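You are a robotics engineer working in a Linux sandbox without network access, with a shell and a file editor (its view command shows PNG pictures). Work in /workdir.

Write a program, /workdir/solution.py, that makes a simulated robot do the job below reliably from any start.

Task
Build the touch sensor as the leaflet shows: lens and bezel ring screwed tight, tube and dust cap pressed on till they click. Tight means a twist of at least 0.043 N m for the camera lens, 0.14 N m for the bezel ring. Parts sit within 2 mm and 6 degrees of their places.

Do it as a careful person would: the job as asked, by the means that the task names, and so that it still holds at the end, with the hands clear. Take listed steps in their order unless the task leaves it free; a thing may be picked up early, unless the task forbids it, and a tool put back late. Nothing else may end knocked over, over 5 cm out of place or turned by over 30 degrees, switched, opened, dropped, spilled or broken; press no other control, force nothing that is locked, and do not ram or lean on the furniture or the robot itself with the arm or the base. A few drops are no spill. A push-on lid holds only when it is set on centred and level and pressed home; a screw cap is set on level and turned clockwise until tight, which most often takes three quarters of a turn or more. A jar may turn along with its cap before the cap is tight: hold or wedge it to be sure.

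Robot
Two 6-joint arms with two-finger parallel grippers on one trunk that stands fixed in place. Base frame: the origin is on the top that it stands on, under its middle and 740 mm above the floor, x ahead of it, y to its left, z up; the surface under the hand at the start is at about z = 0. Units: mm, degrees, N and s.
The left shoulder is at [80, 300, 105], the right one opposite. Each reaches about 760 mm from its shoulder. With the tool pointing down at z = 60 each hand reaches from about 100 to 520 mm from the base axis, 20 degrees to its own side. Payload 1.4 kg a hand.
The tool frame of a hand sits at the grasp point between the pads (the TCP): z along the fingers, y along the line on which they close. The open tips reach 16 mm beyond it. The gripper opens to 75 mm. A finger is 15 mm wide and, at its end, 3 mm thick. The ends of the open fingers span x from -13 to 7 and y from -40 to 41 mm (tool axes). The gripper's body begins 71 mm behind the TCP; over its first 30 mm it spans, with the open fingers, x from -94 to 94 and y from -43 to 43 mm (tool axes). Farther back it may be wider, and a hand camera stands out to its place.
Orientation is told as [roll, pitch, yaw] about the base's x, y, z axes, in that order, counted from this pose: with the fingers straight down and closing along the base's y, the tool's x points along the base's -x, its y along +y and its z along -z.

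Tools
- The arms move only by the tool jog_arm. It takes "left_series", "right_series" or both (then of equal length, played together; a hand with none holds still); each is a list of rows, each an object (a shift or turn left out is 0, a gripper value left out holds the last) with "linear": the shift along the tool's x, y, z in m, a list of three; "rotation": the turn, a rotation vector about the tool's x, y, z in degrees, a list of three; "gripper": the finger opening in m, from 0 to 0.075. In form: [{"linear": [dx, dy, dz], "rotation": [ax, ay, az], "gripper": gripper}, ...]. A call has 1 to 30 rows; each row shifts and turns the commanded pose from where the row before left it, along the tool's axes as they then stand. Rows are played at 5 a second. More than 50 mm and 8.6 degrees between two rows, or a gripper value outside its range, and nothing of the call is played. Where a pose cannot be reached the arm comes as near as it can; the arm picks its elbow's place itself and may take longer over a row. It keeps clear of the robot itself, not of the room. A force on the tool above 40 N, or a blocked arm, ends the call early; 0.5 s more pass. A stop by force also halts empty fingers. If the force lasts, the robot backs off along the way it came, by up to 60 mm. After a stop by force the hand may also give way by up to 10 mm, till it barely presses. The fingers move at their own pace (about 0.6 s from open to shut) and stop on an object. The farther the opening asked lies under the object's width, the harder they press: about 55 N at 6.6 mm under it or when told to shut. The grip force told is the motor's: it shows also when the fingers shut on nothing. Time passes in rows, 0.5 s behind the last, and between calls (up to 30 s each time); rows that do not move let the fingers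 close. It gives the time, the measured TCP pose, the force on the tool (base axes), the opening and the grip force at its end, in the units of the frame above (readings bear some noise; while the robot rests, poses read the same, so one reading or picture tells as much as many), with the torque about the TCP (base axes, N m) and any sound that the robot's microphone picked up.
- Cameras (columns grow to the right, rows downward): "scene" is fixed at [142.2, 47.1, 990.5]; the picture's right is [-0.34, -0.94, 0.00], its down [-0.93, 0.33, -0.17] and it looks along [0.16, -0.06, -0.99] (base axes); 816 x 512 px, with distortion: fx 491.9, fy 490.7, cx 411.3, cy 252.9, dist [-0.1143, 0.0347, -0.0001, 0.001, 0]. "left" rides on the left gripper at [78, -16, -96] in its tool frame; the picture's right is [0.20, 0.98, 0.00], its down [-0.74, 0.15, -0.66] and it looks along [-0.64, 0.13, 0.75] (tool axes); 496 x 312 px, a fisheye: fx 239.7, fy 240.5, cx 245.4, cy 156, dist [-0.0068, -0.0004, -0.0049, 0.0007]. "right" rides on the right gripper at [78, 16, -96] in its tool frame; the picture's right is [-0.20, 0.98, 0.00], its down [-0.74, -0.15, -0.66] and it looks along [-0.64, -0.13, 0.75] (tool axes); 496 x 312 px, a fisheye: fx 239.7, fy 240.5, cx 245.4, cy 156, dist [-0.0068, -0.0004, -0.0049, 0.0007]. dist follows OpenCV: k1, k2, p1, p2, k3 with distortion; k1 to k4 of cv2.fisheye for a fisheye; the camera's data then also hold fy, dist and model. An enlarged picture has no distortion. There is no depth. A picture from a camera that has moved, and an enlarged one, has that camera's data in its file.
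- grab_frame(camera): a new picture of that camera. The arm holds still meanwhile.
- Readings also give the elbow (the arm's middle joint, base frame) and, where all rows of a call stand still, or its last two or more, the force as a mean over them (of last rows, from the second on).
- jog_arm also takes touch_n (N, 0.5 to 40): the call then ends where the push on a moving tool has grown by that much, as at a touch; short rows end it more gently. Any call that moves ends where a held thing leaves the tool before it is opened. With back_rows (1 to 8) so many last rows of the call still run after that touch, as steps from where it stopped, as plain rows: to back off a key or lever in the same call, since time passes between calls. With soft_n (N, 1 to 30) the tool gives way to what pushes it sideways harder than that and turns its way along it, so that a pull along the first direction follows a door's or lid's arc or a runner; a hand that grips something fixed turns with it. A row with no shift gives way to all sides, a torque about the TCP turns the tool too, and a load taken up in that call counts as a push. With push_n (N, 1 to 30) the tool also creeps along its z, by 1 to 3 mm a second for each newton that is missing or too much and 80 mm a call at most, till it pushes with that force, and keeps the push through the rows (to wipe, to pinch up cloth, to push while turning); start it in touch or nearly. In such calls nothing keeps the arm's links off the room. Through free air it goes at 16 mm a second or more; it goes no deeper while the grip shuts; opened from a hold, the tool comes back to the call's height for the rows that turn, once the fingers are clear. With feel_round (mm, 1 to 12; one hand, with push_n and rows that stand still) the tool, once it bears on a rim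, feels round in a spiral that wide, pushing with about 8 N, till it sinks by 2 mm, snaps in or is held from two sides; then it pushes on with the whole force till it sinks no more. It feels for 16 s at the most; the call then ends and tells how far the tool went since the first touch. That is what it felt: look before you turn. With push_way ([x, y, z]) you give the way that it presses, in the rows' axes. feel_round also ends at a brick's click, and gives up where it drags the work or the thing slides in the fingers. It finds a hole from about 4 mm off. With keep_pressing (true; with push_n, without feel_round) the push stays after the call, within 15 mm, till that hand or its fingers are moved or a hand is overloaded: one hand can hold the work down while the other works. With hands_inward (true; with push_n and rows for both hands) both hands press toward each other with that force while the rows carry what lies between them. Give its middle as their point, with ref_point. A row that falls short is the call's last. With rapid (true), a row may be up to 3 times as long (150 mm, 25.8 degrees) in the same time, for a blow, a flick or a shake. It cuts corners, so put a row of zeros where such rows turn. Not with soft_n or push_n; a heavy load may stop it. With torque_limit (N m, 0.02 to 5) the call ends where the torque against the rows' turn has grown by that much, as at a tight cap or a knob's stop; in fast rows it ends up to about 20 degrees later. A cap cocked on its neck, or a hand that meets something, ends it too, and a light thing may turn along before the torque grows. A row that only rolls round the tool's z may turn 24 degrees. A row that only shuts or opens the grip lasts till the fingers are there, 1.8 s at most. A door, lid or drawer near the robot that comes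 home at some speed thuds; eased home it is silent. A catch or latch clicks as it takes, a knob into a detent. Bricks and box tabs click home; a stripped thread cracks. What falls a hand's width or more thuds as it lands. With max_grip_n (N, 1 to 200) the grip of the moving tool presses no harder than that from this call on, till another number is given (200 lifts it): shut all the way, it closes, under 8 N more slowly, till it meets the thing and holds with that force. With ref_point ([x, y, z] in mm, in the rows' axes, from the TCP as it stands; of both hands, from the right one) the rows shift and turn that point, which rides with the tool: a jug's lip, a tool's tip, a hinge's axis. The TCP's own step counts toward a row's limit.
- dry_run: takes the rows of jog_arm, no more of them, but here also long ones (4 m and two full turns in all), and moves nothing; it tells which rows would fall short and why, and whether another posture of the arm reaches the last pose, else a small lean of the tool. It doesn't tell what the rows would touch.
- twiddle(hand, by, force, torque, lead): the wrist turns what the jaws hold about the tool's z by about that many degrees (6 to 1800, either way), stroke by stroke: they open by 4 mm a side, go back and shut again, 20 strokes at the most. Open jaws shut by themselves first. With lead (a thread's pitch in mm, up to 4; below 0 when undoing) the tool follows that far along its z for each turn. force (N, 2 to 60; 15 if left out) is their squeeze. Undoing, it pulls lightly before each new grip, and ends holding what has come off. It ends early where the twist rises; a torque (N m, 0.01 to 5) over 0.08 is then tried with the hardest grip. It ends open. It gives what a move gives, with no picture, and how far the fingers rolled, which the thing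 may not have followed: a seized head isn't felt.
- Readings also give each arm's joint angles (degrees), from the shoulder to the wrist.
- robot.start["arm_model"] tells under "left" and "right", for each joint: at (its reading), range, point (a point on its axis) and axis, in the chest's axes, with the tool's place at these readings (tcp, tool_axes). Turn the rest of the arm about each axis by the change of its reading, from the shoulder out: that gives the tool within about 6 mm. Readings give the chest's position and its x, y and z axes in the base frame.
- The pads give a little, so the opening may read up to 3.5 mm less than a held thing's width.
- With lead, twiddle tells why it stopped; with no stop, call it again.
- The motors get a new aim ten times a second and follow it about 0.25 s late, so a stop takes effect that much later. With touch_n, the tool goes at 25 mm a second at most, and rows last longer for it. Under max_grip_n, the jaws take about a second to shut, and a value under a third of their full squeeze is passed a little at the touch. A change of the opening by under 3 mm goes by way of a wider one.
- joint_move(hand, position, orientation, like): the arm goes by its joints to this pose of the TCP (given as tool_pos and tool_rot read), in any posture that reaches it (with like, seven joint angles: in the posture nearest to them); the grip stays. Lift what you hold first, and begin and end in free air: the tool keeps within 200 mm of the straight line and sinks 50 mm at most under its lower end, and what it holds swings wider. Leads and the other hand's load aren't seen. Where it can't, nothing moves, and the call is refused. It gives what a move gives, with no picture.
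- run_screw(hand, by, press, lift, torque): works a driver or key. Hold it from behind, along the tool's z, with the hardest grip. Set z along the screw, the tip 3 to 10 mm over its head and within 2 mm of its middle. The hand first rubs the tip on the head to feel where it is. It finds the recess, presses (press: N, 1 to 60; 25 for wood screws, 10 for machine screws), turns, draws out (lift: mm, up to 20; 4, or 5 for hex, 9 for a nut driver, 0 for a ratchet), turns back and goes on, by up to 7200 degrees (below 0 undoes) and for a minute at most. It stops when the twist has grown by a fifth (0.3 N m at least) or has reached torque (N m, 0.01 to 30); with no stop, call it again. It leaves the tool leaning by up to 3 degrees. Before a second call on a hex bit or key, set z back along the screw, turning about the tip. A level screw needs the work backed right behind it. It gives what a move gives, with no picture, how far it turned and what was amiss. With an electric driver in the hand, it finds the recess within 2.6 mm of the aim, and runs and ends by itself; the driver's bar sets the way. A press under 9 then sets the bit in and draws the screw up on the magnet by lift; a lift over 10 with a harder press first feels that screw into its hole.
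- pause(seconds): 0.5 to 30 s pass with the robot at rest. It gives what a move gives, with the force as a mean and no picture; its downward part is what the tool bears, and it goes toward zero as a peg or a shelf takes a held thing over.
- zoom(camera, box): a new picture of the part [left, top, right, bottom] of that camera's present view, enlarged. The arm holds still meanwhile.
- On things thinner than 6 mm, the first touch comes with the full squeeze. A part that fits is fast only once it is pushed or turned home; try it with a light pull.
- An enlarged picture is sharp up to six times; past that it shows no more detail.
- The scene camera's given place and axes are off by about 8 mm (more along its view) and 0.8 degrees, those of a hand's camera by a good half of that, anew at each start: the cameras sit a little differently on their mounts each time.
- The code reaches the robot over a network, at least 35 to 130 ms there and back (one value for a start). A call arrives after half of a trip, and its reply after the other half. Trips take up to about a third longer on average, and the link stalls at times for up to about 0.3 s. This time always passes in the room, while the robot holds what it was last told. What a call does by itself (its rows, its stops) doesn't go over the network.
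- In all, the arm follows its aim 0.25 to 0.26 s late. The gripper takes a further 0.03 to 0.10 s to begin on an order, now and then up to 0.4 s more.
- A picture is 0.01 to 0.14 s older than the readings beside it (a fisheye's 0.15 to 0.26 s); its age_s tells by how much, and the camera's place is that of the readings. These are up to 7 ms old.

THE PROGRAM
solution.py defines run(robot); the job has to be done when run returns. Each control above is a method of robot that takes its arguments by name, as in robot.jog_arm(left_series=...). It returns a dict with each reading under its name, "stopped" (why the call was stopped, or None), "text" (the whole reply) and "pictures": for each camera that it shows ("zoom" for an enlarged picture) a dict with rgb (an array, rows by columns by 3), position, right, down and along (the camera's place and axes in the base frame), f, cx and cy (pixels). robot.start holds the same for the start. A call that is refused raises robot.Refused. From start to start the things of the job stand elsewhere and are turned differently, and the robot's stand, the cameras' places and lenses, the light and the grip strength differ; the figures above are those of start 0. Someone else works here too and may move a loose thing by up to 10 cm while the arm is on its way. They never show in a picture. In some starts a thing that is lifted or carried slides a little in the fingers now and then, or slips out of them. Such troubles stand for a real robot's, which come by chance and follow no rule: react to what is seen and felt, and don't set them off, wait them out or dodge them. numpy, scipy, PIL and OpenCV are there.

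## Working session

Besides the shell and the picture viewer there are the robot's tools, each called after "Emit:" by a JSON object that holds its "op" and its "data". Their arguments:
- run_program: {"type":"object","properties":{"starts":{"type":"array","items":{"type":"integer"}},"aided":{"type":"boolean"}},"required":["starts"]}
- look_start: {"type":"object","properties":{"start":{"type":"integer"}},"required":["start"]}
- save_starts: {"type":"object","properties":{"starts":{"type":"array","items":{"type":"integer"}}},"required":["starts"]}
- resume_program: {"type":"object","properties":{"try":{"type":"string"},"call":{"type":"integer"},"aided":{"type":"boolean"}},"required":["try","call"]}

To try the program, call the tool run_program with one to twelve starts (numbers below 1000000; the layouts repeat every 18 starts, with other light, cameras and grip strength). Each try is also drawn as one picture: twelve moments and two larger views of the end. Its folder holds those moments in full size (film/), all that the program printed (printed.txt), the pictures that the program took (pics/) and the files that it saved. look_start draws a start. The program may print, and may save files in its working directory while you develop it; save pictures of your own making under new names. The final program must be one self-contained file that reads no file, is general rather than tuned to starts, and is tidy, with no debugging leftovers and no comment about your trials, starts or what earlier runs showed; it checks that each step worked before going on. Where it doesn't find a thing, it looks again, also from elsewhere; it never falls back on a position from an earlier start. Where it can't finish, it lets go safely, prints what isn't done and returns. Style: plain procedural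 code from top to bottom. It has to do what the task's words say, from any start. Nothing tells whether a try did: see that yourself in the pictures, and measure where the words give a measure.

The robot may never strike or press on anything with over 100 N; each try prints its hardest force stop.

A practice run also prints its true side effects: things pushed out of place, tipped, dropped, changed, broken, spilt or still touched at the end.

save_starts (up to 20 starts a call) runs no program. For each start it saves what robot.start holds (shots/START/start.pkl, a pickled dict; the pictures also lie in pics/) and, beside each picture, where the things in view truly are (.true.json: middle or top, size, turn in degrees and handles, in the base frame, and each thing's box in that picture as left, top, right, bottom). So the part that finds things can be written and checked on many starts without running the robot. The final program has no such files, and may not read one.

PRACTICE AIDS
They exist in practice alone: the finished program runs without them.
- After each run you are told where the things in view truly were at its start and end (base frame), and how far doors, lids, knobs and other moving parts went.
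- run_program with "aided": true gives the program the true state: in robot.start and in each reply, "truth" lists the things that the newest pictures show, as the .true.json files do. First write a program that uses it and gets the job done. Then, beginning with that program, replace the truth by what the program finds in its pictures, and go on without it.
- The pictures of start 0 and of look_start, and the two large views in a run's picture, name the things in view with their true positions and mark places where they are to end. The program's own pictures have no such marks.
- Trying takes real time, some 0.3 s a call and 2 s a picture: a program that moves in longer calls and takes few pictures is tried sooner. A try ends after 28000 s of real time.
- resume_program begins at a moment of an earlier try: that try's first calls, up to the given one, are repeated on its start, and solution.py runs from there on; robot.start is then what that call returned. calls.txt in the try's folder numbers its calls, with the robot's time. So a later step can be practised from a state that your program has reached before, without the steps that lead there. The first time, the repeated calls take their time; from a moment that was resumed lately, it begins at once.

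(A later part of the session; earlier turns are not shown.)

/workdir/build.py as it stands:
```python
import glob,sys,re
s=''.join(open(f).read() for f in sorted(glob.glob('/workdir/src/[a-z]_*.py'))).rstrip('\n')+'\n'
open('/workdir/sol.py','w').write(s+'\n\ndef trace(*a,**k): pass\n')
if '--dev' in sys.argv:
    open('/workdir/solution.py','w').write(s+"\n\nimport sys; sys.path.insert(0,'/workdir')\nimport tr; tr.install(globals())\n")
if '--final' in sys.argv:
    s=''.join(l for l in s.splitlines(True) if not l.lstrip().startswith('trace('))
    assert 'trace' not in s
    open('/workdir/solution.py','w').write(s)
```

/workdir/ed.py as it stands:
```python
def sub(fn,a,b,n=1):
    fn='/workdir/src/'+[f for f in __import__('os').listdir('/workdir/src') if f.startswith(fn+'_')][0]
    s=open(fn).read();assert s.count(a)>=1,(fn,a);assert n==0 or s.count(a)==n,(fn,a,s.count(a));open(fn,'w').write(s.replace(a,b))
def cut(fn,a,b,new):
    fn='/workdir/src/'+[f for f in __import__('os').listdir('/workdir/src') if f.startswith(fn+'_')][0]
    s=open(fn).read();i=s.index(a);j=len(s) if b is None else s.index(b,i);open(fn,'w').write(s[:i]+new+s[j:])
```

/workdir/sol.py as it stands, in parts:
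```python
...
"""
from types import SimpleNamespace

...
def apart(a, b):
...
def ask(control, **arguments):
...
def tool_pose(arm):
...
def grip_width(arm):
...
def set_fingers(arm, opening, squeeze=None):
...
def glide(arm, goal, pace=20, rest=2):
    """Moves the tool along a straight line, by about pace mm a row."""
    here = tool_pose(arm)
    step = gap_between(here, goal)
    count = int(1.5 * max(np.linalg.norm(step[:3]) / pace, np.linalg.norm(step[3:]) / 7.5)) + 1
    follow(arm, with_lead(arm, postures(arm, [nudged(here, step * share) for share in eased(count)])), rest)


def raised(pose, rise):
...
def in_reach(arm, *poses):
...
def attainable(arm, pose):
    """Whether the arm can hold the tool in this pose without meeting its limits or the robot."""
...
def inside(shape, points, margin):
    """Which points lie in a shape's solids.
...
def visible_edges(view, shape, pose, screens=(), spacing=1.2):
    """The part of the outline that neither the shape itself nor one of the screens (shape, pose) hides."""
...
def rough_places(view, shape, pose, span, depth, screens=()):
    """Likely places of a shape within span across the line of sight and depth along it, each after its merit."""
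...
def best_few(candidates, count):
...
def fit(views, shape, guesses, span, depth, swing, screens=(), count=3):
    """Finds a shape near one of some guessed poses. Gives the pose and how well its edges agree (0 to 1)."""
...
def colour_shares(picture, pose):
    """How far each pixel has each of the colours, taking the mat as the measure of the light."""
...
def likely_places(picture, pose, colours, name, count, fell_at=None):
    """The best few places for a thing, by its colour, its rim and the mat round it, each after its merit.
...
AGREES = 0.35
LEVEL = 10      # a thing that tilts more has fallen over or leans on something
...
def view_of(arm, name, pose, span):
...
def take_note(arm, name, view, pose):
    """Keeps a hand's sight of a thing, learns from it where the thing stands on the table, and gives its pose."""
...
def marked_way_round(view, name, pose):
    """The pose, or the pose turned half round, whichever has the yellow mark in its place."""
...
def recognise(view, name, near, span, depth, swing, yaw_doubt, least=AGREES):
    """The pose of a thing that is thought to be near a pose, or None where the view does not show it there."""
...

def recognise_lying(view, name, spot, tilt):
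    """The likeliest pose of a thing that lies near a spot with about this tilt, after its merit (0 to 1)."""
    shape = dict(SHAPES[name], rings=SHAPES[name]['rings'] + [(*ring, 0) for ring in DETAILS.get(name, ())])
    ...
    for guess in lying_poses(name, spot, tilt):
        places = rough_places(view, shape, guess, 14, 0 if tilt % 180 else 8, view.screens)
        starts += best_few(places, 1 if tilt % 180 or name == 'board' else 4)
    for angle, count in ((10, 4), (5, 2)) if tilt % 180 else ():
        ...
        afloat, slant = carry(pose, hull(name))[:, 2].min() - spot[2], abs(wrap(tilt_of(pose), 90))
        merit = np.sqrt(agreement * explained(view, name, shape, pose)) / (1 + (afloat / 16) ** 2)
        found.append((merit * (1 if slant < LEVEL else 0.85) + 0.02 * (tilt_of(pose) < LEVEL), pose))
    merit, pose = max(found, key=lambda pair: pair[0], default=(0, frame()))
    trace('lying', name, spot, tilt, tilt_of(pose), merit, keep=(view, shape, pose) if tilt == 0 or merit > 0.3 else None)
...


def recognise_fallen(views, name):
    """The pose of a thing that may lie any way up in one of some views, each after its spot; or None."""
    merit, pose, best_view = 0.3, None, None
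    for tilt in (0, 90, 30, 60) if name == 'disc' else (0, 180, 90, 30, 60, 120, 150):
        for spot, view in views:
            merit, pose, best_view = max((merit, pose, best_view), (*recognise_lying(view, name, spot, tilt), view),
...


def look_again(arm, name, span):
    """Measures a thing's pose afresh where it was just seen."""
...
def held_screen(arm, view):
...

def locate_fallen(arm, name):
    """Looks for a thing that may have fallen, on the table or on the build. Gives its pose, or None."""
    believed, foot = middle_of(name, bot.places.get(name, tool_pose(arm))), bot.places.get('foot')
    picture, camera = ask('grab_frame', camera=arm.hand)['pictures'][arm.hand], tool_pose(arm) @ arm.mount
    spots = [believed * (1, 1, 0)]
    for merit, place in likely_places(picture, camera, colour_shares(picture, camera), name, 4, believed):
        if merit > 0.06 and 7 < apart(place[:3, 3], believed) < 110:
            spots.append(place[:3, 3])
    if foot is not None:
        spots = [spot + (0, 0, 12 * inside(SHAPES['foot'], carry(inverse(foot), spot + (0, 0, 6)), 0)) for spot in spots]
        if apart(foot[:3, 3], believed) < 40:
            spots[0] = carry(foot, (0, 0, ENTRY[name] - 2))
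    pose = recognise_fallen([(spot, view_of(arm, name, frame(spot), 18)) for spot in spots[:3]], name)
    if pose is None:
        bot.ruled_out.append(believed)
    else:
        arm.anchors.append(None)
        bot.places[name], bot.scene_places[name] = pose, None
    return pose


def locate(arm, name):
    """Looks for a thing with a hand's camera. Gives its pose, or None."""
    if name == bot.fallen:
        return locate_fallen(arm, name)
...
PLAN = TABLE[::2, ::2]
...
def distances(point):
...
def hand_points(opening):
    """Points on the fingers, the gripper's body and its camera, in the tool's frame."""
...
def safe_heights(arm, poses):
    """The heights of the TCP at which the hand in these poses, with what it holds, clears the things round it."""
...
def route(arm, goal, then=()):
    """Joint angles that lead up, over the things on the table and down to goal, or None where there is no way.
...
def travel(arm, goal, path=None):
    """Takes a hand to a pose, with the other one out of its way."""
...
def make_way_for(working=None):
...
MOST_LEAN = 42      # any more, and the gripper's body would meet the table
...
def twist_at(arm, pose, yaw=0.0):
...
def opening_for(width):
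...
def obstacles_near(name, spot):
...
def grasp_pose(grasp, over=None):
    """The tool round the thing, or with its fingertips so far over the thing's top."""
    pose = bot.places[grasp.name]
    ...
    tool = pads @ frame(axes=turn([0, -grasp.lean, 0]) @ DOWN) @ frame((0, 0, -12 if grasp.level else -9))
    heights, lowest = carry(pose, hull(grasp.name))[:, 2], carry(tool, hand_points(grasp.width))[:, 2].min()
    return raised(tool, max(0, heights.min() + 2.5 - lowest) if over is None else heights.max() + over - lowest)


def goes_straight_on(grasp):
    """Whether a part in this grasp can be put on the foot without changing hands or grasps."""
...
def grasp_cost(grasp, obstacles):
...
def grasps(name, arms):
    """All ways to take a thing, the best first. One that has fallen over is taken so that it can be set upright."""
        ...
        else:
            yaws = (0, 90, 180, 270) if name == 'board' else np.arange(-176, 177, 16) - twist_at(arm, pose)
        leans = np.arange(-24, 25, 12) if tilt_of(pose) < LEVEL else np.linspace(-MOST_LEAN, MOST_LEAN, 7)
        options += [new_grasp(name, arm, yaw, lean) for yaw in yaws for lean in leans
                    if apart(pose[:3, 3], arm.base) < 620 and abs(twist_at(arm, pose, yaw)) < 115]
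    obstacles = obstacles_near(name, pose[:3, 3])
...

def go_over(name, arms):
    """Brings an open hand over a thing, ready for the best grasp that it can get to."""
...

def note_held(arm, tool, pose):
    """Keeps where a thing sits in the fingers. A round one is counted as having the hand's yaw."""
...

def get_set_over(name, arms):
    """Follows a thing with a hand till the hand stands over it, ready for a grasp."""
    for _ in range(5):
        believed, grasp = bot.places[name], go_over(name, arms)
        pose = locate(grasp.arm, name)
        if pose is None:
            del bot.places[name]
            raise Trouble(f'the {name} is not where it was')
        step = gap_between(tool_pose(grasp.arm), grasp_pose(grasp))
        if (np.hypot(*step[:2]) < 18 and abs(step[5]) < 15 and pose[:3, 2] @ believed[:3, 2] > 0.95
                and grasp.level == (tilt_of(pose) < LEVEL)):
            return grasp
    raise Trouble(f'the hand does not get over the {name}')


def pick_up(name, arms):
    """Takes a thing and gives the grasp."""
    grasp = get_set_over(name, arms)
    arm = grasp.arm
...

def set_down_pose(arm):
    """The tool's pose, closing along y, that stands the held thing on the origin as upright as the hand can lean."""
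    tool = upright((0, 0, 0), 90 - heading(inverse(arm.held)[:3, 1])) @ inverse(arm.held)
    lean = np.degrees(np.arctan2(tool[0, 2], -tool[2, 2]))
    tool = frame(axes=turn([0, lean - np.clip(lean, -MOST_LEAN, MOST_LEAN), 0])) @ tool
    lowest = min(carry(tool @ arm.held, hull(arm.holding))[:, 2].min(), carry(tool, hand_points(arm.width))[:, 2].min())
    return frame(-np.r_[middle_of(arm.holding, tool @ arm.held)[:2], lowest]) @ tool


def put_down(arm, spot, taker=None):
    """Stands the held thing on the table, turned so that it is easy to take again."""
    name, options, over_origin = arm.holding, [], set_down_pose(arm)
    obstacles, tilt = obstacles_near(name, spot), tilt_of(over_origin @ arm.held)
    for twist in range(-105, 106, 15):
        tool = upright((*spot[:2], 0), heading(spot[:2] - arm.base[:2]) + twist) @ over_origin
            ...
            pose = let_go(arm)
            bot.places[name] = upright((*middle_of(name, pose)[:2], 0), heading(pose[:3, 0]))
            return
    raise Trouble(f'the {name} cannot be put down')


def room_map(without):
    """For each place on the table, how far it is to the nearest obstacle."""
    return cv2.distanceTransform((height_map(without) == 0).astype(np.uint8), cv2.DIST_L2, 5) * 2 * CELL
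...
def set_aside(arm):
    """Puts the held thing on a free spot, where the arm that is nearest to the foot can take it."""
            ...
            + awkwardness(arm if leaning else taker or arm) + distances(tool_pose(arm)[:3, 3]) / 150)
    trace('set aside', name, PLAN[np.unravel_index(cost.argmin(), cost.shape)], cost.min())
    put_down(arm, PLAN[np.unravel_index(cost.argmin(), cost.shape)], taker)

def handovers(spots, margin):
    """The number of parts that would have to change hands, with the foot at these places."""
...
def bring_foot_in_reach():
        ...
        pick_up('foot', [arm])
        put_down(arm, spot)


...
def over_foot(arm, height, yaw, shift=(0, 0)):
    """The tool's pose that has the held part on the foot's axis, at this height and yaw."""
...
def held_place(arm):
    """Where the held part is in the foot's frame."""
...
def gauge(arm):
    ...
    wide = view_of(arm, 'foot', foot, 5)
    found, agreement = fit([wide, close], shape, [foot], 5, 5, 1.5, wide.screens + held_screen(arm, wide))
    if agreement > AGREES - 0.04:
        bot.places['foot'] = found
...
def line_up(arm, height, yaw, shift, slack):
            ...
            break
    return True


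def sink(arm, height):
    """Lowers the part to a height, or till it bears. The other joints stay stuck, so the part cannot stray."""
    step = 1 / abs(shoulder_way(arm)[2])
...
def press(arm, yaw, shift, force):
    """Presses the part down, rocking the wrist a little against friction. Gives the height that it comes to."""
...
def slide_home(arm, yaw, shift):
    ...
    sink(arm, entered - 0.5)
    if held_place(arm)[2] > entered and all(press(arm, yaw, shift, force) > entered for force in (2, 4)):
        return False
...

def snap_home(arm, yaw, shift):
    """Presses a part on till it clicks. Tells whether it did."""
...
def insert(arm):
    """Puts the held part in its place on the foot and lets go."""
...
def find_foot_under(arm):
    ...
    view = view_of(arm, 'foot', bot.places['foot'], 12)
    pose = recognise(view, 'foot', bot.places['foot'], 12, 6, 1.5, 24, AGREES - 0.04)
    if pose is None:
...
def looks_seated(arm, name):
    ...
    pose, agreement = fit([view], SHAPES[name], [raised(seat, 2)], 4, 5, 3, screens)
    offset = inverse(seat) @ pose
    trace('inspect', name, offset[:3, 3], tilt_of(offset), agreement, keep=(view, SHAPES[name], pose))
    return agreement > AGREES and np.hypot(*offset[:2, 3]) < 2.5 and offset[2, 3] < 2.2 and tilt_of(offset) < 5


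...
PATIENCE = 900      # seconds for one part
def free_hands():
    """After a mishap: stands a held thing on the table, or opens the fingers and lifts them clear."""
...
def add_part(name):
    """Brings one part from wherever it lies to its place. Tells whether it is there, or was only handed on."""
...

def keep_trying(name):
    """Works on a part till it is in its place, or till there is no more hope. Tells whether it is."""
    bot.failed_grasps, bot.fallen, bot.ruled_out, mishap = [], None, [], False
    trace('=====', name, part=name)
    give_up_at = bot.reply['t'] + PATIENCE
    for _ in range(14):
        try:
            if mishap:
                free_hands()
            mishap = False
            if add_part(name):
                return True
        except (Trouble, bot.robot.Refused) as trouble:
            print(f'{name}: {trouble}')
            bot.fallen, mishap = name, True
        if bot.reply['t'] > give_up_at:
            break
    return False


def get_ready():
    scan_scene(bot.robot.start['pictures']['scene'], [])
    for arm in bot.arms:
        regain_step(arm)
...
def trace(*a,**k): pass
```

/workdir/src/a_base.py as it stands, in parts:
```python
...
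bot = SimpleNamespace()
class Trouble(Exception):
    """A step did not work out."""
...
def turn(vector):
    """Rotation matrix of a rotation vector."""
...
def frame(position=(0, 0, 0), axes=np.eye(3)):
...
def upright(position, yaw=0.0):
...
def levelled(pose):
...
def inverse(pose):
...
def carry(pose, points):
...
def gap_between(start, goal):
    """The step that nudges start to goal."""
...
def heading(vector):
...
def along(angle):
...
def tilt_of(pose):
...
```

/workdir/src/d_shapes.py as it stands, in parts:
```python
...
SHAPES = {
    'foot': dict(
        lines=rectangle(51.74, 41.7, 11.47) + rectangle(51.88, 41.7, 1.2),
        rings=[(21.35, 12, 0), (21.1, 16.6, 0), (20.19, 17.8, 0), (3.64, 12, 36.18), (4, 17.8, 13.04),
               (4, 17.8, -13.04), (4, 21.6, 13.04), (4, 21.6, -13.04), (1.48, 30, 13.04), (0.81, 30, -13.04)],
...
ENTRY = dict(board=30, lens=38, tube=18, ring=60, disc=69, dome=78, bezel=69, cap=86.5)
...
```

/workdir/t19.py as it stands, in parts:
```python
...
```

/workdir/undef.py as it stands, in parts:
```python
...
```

View /workdir/pics/m.png

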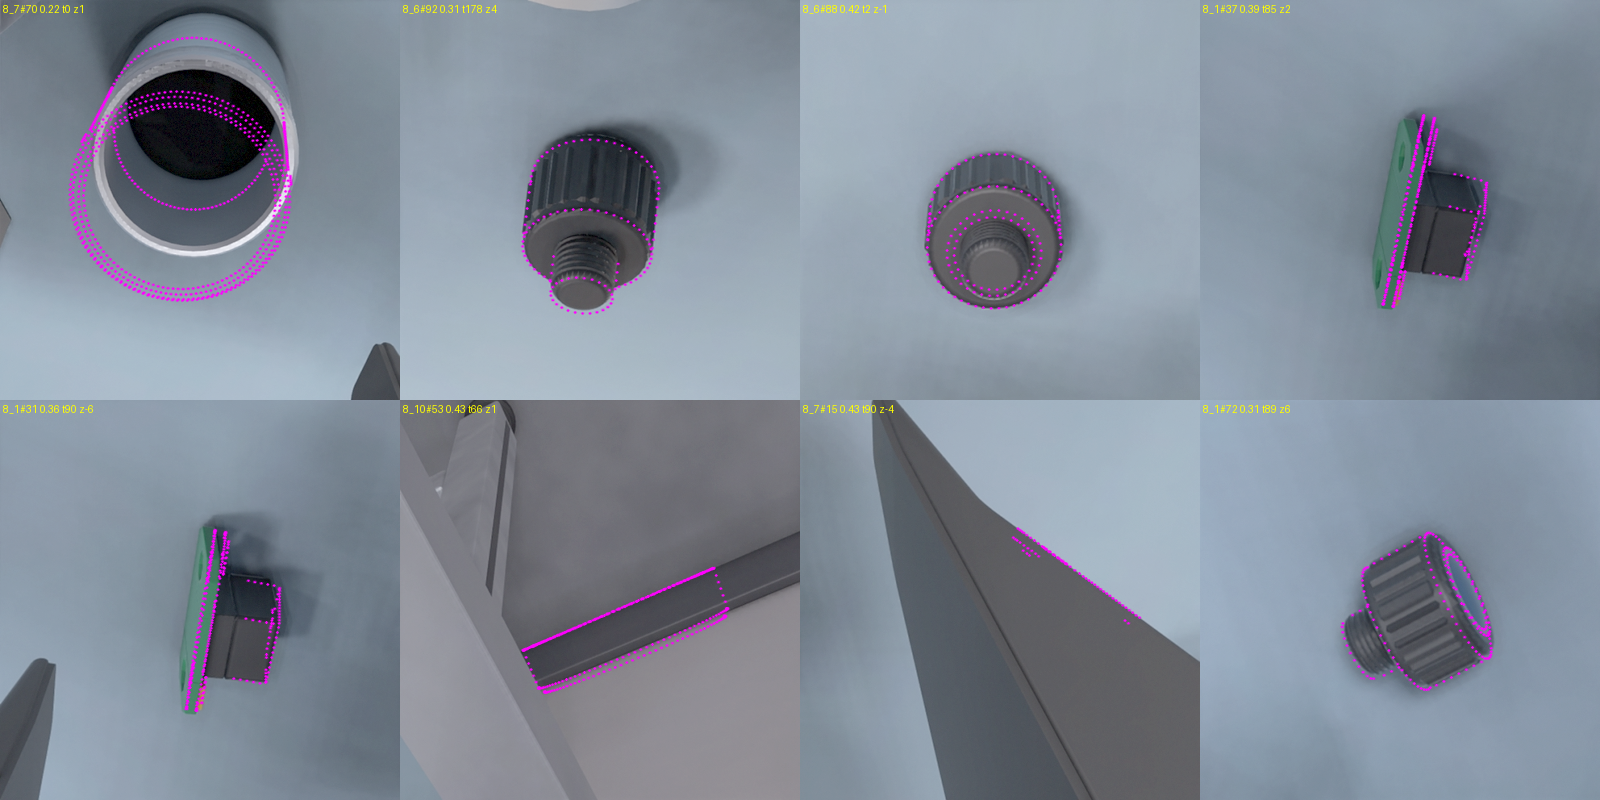

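```bash
cd /workdir; python3 - <<'E'
from ed import *
sub('f',"""        places = rough_places(view, shape, guess, 14, 0 if tilt % 180 else 8, view.screens)
""","""        places = rough_places(view, shape, guess, *((14, 0) if tilt % 180 else (20, 8)), view.screens)
""")
sub('f',"""        found.append((merit * (1 if slant < LEVEL else 0.85) + 0.02 * (tilt_of(pose) < LEVEL), pose))
""","""        shown, whole = (len(visible_edges(view, shape, pose, screens)[0]) for screens in (view.screens, ()))
        merit *= min(1, 1.4 * shown / whole) * (1 if slant < 12 else 0.85)
        found.append((merit + 0.01 * (tilt_of(pose) < LEVEL), pose))
""")
sub('f',"""    for tilt in (0, 90, 30, 60) if name == 'disc' else (0, 180, 90, 30, 60, 120, 150):
""","""    for tilt in (0, 90, 30, 60) if name == 'disc' else (0, 180, 99 if name == 'board' else 90, 30, 60, 123, 150):
""")
# ---- grasps
sub('h',"""    heights, lowest = carry(pose, hull(grasp.name))[:, 2], carry(tool, hand_points(grasp.width))[:, 2].min()
    return raised(tool, max(0, heights.min() + 2.5 - lowest) if over is None else heights.max() + over - lowest)
""","""    heights, lowest = carry(pose, hull(grasp.name))[:, 2], carry(tool, hand_points(grasp.width))[:, 2].min()
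    if over is None:
        return raised(tool, max(0, heights.min() + 2.5 - lowest))
    return tool @ frame((0, 0, (heights.max() + over - lowest) / tool[2, 2]))
""")
sub('h','"""The tool round the thing, or with its fingertips so far over the thing\'s top."""','"""The tool round the thing, or drawn back along the fingers till it is so far over the thing\'s top."""')
sub('h',"""        else:
            yaws = (0, 90, 180, 270) if name == 'board' else np.arange(-176, 177, 16) - twist_at(arm, pose)
        leans = np.arange(-24, 25, 12) if tilt_of(pose) < LEVEL else np.linspace(-MOST_LEAN, MOST_LEAN, 7)
""","""        elif name == 'board':
            yaws = (0, 90, 180, 270) if tilt_of(pose) < LEVEL else (90, 270)
        else:
            yaws = np.arange(-105, 106, 15) - twist_at(arm, pose)
        leans = (-MOST_LEAN, -33, -24, -12, 0, 12, 24) + (33, MOST_LEAN) * int(tilt_of(pose) > LEVEL)
""")
cut('h','def go_over(name, arms):','def note_held(','''def feasible(grasp, margin):
    """Whether the hand could take the thing so, were it by this margin nearer to the arm's base or farther off."""
    arm, tool = grasp.arm, grasp_pose(grasp)
    outward = margin * along(heading(tool[:3, 3] - arm.base))
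    return in_reach(arm, frame(outward) @ raised(tool, 5)) and attainable(arm, frame(-outward) @ tool)


def go_over(name, arms):
    """Brings an open hand over a thing, ready for the best grasp that it can get to."""
    for margin in (7, 0):
        for grasp in grasps(name, arms):
            arm, tool, above = grasp.arm, grasp_pose(grasp), grasp_pose(grasp, over=45)
            if not in_reach(arm, tool):
                continue
            make_way_for(arm)
            opening = 75 if margin else opening_for(grasp.width)
            if abs(grip_width(arm) - opening) > 4:
                set_fingers(arm, opening)
            above[2, 3] = max(above[2, 3], safe_heights(arm, [above])[0])
            path = feasible(grasp, margin) and route(arm, above, [grasp_pose(grasp, over=10), tool])
            if path:
                trace('grasp', name, arm.hand, 'cost', grasp_cost(grasp, obstacles_near(name, tool[:3, 3])), 'twist', grasp.twist, 'lean', grasp.lean, 'margin', margin, 'rows', len(path))
                travel(arm, above, path)
                return grasp
    bot.ruled_out.append(bot.places.pop(name)[:3, 3])
    raise Trouble(f'no hand can get to the {name}')


''')
cut('h','def get_set_over(name, arms):','def pick_up(','''def get_set_over(name, arms):
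    """Follows a thing with a hand till the hand stands over it, ready for a grasp."""
    for _ in range(5):
        grasp = go_over(name, arms)
        believed, planned = bot.places[name], grasp_pose(grasp)
        pose = locate(grasp.arm, name)
        if pose is None:
            bot.failed_grasps.append(grasp)
            del bot.places[name]
            raise Trouble(f'the {name} is not where it was')
        step = gap_between(planned, grasp_pose(grasp))
        if (np.hypot(*step[:2]) < 18 and abs(step[5]) < 15 and pose[:3, 2] @ believed[:3, 2] > 0.95
                and grasp.level == (tilt_of(pose) < LEVEL) and feasible(grasp, 0)):
            return grasp
    raise Trouble(f'the hand does not get over the {name}')


''')
sub('h',"""            bot.places[name] = upright((*middle_of(name, pose)[:2], 0), heading(pose[:3, 0]))
""","""            bot.places[name] = upright((*middle_of(name, pose)[:2], 0), heading(pose[:3, 0]) * (name in MARKS))
""")
cut('h','def set_down_pose(arm):','def put_down(','''def set_down_pose(arm):
    """The tool's pose, closing along y, that stands the held thing on the origin as upright as the hand can lean."""
    wanted = upright((0, 0, 0), 90 - heading(inverse(arm.held)[:3, 1])) @ inverse(arm.held)
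    lean = np.degrees(np.arctan2(wanted[0, 2], -wanted[2, 2]))
    for most in range(MOST_LEAN + 15, MOST_LEAN - 1, -3):
        tool = frame(axes=turn([0, lean - np.clip(lean, -most, most), 0])) @ wanted
        thing, hand = (carry(tool, points)[:, 2].min()
                       for points in (carry(arm.held, hull(arm.holding)), hand_points(arm.width)))
        if hand > thing:
            break
    return frame(-np.r_[middle_of(arm.holding, tool @ arm.held)[:2], min(thing, hand)]) @ tool


''')
# ---- build
sub('i',"""    found, agreement = fit([wide, close], shape, [foot], 5, 5, 1.5, wide.screens + held_screen(arm, wide))
""","""    found, agreement = fit([wide, close], shape, [levelled(foot)], 5, 5, 0.4, wide.screens + held_screen(arm, wide))
""")
sub('i',"""recognise(view, 'foot', bot.places['foot'], 12, 6, 1.5, 24, AGREES - 0.04)""","""recognise(view, 'foot', levelled(bot.places['foot']), 12, 6, 0.7, 24, AGREES - 0.04)""")
cut('i',"""    if held_place(arm)[2] > entered and all(""","def snap_home(",'''    for force in (2, 4, 7, 10):
        if entered < held_place(arm)[2] < (ENTRY[name] - 1.3 if force > 4 else np.inf):
            press(arm, yaw, shift, force)
    if held_place(arm)[2] > ENTRY[name] - 2:
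        return False
    if held_place(arm)[2] > rest + 3:
        glide(arm, over_foot(arm, rest, yaw), pace=3, rest=0)
    return any(press(arm, yaw, (0, 0), force) < rest + (2 if force < 7 else 3) for force in (2, 4, 7))


''')
sub('i',"""    offset = inverse(seat) @ pose
    trace('inspect', name, offset[:3, 3], tilt_of(offset), agreement, keep=(view, SHAPES[name], pose))
    return agreement > AGREES and np.hypot(*offset[:2, 3]) < 2.5 and offset[2, 3] < 2.2 and tilt_of(offset) < 5
""","""    offset, eye = inverse(seat) @ pose, carry(inverse(seat), view.pose[:3, 3])
    # A single view tells the distance poorly, so the part may slide a little along the line of sight toward the axis.
    place = offset[:3, 3] - eye * np.clip(offset[:2, 3] @ eye[:2] / (eye[:2] @ eye[:2]), 0, 2 / np.linalg.norm(eye))
    trace('inspect', name, place, tilt_of(offset), agreement, keep=(view, SHAPES[name], pose))
    return agreement > AGREES and np.hypot(*place[:2]) < 2.5 and place[2] < 2.2 and tilt_of(offset) < 5
""")
E
grep -n "bot.fallen" src/*; cat xp.py
```

```text
src/f_look.py:238:    if name == bot.fallen:
src/g_travel.py:169:        if name == bot.fallen and name not in bot.places:
src/h_handle.py:250:                bot.fallen, bot.lost_at, bot.ruled_out = name, spot, []
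src/j_main.py:45:    bot.failed_grasps, bot.fallen, bot.ruled_out, mishap = [], None, [], False
src/j_main.py:57:            bot.fallen, mishap = name, True
src/j_main.py:78:    bot.mat, bot.fallen, bot.lost_at = np.zeros(PLAN.shape[:2], bool), None, np.zeros(3)
"""practice: drop parts on purpose, then set them upright with the program's own recovery"""
import numpy as np
def run(G,robot,parts,st,seed):
    globals().update({k:v for k,v in G.items() if k not in('run',)})
    rng=np.random.default_rng(seed)
    bot.robot, bot.reply, bot.sounds = robot, robot.start, ''
    bot.arms = [new_arm(hand, robot.start) for hand in HANDS]
    bot.places, bot.scene_places, bot.seats, bot.done = {}, {}, {}, []
    bot.mat, bot.fallen, bot.lost_at = np.zeros(PLAN.shape[:2], bool), None, np.zeros(3)
    get_ready()
    cost0=G['grasp_cost']
    for name in parts:
        if bot.reply['t']>950: break
        bot.failed_grasps, bot.fallen, bot.ruled_out = [], None, []
        trace('=====',name,part=name)
        try:
            search([name])
            G['grasp_cost']=lambda g,o:cost0(g,o)-(9 if abs(g.lean)>20 else 0)
            try: g=pick_up(name,bot.arms)
            finally: G['grasp_cost']=cost0
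            arm=g.arm;room=room_map(name);c=np.maximum(0,110-room)/4+awkwardness(arm)+distances(np.array([280,0]))/100
            spot=PLAN[np.unravel_index(c.argmin(),c.shape)]
            L=rng.uniform(45,68) if name in('board','lens') else rng.uniform(60,80)
            opts=[]
            for tw in rng.permutation([90,-90,60,-60,30,-30,0,110,-110]):
                tool=upright((*spot,0),heading(spot-arm.base[:2])+tw)@frame(axes=turn([0,L*(1 if g.lean>=0 else -1),0])@DOWN)
                low=min(carry(tool,hand_points(75))[:,2].min()-14,carry(tool@arm.held,hull(name))[:,2].min()-25)
                tool=raised(tool,-low)
                path=in_reach(arm,tool) and route(arm,tool)
                if path: travel(arm,tool,path);break
            trace('PRINT drop at tilt',tilt_of(tool_pose(arm)@arm.held))
            set_fingers(arm,75,200);ask('pause',seconds=1.5)
            trace('PRINT landed')
        except (Trouble,robot.Refused) as t: print('setup',t)
        bot.fallen=name;mishap=True;t0=bot.reply['t']
        for _ in range(7):
            if bot.reply['t']>t0+330: break
            try:
                if mishap: free_hands()
                mishap=False
                search([name])
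                g=get_set_over(name,bot.arms)
                if g.level: trace('PRINT level');break
                g=pick_up(name,bot.arms);set_aside(g.arm);trace('PRINT handled')
            except (Trouble,robot.Refused) as t:
                print(name,t);bot.fallen=name;mishap=True
    free_hands();make_way_for()
```

```bash
cd /workdir; python3 - <<'E'
from ed import *
sub('h',"""        believed, planned = bot.places[name], grasp_pose(grasp)
        pose = locate(grasp.arm, name)
""","""        believed, pose = bot.places[name], locate(grasp.arm, name)
""")
sub('h',"step = gap_between(planned, grasp_pose(grasp))","step = gap_between(tool_pose(grasp.arm), grasp_pose(grasp, over=45))")
sub('h',"""    bot.failed_grasps.append(grasp)
    if opening_for""","""    bot.failed_grasps.append(grasp)
    bot.touched = name
    if opening_for""")
sub('f','''def recognise_lying(view, name, spot, tilt):
    """The likeliest pose of a thing that lies near a spot with about this tilt, after its merit (0 to 1)."""''',
'''def recognise_lying(view, name, spot, tilt, depth):
    """The likeliest pose, after its merit (0 to 1), of a thing that lies near a spot with about this tilt."""''')
sub('f',"*((14, 0) if tilt % 180 else (20, 8))","*((14, 0) if tilt % 180 else (20, depth))")
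sub('f',"(1 + (afloat / 16) ** 2)","(1 + (afloat / depth / 2) ** 2)")
cut('f','def recognise_fallen(views, name):','def look_again(','''def recognise_fallen(views, name, depth):
    """The view and the pose of a thing that may lie any way up in one of some views (spot, view); or None."""
    merit, pose, view = 0.3, None, None
    for tilt in (0, 90, 30, 60) if name == 'disc' else (0, 180, 99 if name == 'board' else 90, 30, 60, 123, 150):
        options = [(*recognise_lying(other, name, spot, tilt, depth), other) for spot, other in views]
        merit, pose, view = best_few([(merit, pose, view)] + options, 1)[0]
        if merit > 0.5 and tilt:
            break
    if pose is None:
        return None
    if name not in MARKS:
        return view, pose @ upright((0, 0, 0), heading(pose[2 if LEVEL < tilt_of(pose) < 180 - LEVEL else 0]))
    if tilt_of(pose) < LEVEL:
        return view, marked_way_round(view, name, pose)
    return view, pose @ upright((0, 0, 0), 180 * (pose[:3, 0] @ bot.places.get(name, pose)[:3, 0] < 0))


''')
cut('f','def locate_fallen(arm, name):','def locate(arm','''def locate_fallen(arm, name):
    """Looks for a thing that may have fallen, on the table or on the build. Gives its pose, or None."""
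    believed, foot = middle_of(name, bot.places.get(name, tool_pose(arm))), bot.places.get('foot')
    picture, camera = ask('grab_frame', camera=arm.hand)['pictures'][arm.hand], tool_pose(arm) @ arm.mount
    spots = [believed * (1, 1, 0)] if name in bot.places else []
    for merit, place in likely_places(picture, camera, colour_shares(picture, camera), name, 4, believed):
        if merit > 0.06 and apart(place[:3, 3], believed) < 150 and all(apart(place[:3, 3], s) > 7 for s in spots):
            spots.append(place[:3, 3])
    if foot is not None:
        on_plate = [inside(SHAPES['foot'], carry(inverse(foot), spot + (0, 0, 6)), 0) for spot in spots]
        spots = [spot + (0, 0, 12 * high) for spot, high in zip(spots, on_plate)]
        if apart(foot[:3, 3], believed) < 40:
            spots.insert(0, carry(foot, (0, 0, ENTRY[name] - 2)))
    views = [(spot, view_of(arm, name, frame(spot), 20)) for spot in spots[:3]]
    found = recognise_fallen(views, name, 8 if len(arm.sightings) > 2 else 20)
    if found is None:
        bot.ruled_out.append(believed)
        return None
    arm.anchors.append(None)
    bot.scene_places[name] = None
    return take_note(arm, name, *found)


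''')
cut('h',"""    trace('set aside', name""","def handovers(",'''    for _ in range(5):
        spot = PLAN[np.unravel_index(cost.argmin(), cost.shape)]
        trace('set aside', name, spot, cost.min())
        if put_down(arm, spot, taker):
            return
        cost[distances(spot) < 50] = np.inf
    raise Trouble(f'the {name} cannot be put down')


''')
sub('h','''"""Stands the held thing on the table, turned so that it is easy to take again."""''','''"""Stands the held thing on a spot, turned so that it is easy to take again. Tells whether it got there."""''')
sub('h',"""            return
    raise Trouble(f'the {name} cannot be put down')


def room_map""","""            return True
    return False


def room_map""")
sub('h',"""        put_down(arm, spot)
""","""        if not put_down(arm, spot):
            set_aside(arm)
""")
sub('j',"""            here = tool_pose(arm)
            glide(arm, raised(here, max(0, safe_heights(arm, [here])[0] - here[2, 3])), pace=12)
""","""            here = tool_pose(arm)
            with suppress(Trouble):
                glide(arm, raised(here, max(0, safe_heights(arm, [here])[0] - here[2, 3])), pace=12)
""")
sub('a',"from types import","from contextlib import suppress\nfrom types import")
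cut('j','def keep_trying(name):','def get_ready(','''def keep_trying(name):
    """Works on a part till it is in its place, or till there is no more hope. Tells whether it is."""
    bot.failed_grasps, bot.touched, bot.fallen, bot.ruled_out = [], None, None, []
    trace('=====', name, part=name)
    give_up_at, mishaps, tidy = bot.reply['t'] + PATIENCE, 0, True
    for _ in range(16):
        try:
            if not tidy:
                free_hands()
            tidy = True
            if add_part(name):
                return True
        except (Trouble, bot.robot.Refused) as trouble:
            print(f'{name}: {trouble}')
            mishaps, tidy = mishaps + 1, False
            if bot.touched == name or mishaps > 1:
                bot.fallen = name
        if bot.reply['t'] > give_up_at:
            break
    return False


''')
E
python3 build.py --dev; python3 undef.py; sed -i 's/d\[.spot.\],t),t)/d["spot"],t,8),t)/' t18.py; sed -i 's/int(t))/int(t),8)/' t19.py; sed -n '/^def free_hands/,/^def keep_trying/p' sol.py
```

```text
unused ['run']
def free_hands():
    """After a mishap: stands a held thing on the table, or opens the fingers and lifts them clear."""
    for arm in bot.arms:
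        if arm.holding and grips(arm, arm.width):
            set_aside(arm)
        elif arm.holding or not arm.parked:
            if arm.holding:
                bot.lost_at, bot.ruled_out, arm.holding = tool_pose(arm)[:3, 3], [], None
            set_fingers(arm, min(75, grip_width(arm) + 14), squeeze=200)
            relax(arm)
            here = tool_pose(arm)
            with suppress(Trouble):
                glide(arm, raised(here, max(0, safe_heights(arm, [here])[0] - here[2, 3])), pace=12)


def add_part(name):
    """Brings one part from wherever it lies to its place. Tells whether it is there, or was only handed on."""
    if name in bot.seats:
        arm = visit_foot(name)
    else:
        search(['foot', name])
        bring_foot_in_reach()
        bot.lost_at = bot.places[name][:3, 3]
        grasp = pick_up(name, bot.arms)
        arm = grasp.arm
        if not goes_straight_on(grasp):
            set_aside(arm)
            return False
        insert(arm)
    if name not in SNAPS and bot.turned == 0 and not inspect(arm, name):
        bot.places[name] = bot.places['foot'] @ frame((0, 0, bot.seats.pop(name)))
        raise Trouble(f'the {name} does not sit right')
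    if name in THREADS:
        screw(arm, name)
    return True


def keep_trying(name):
```

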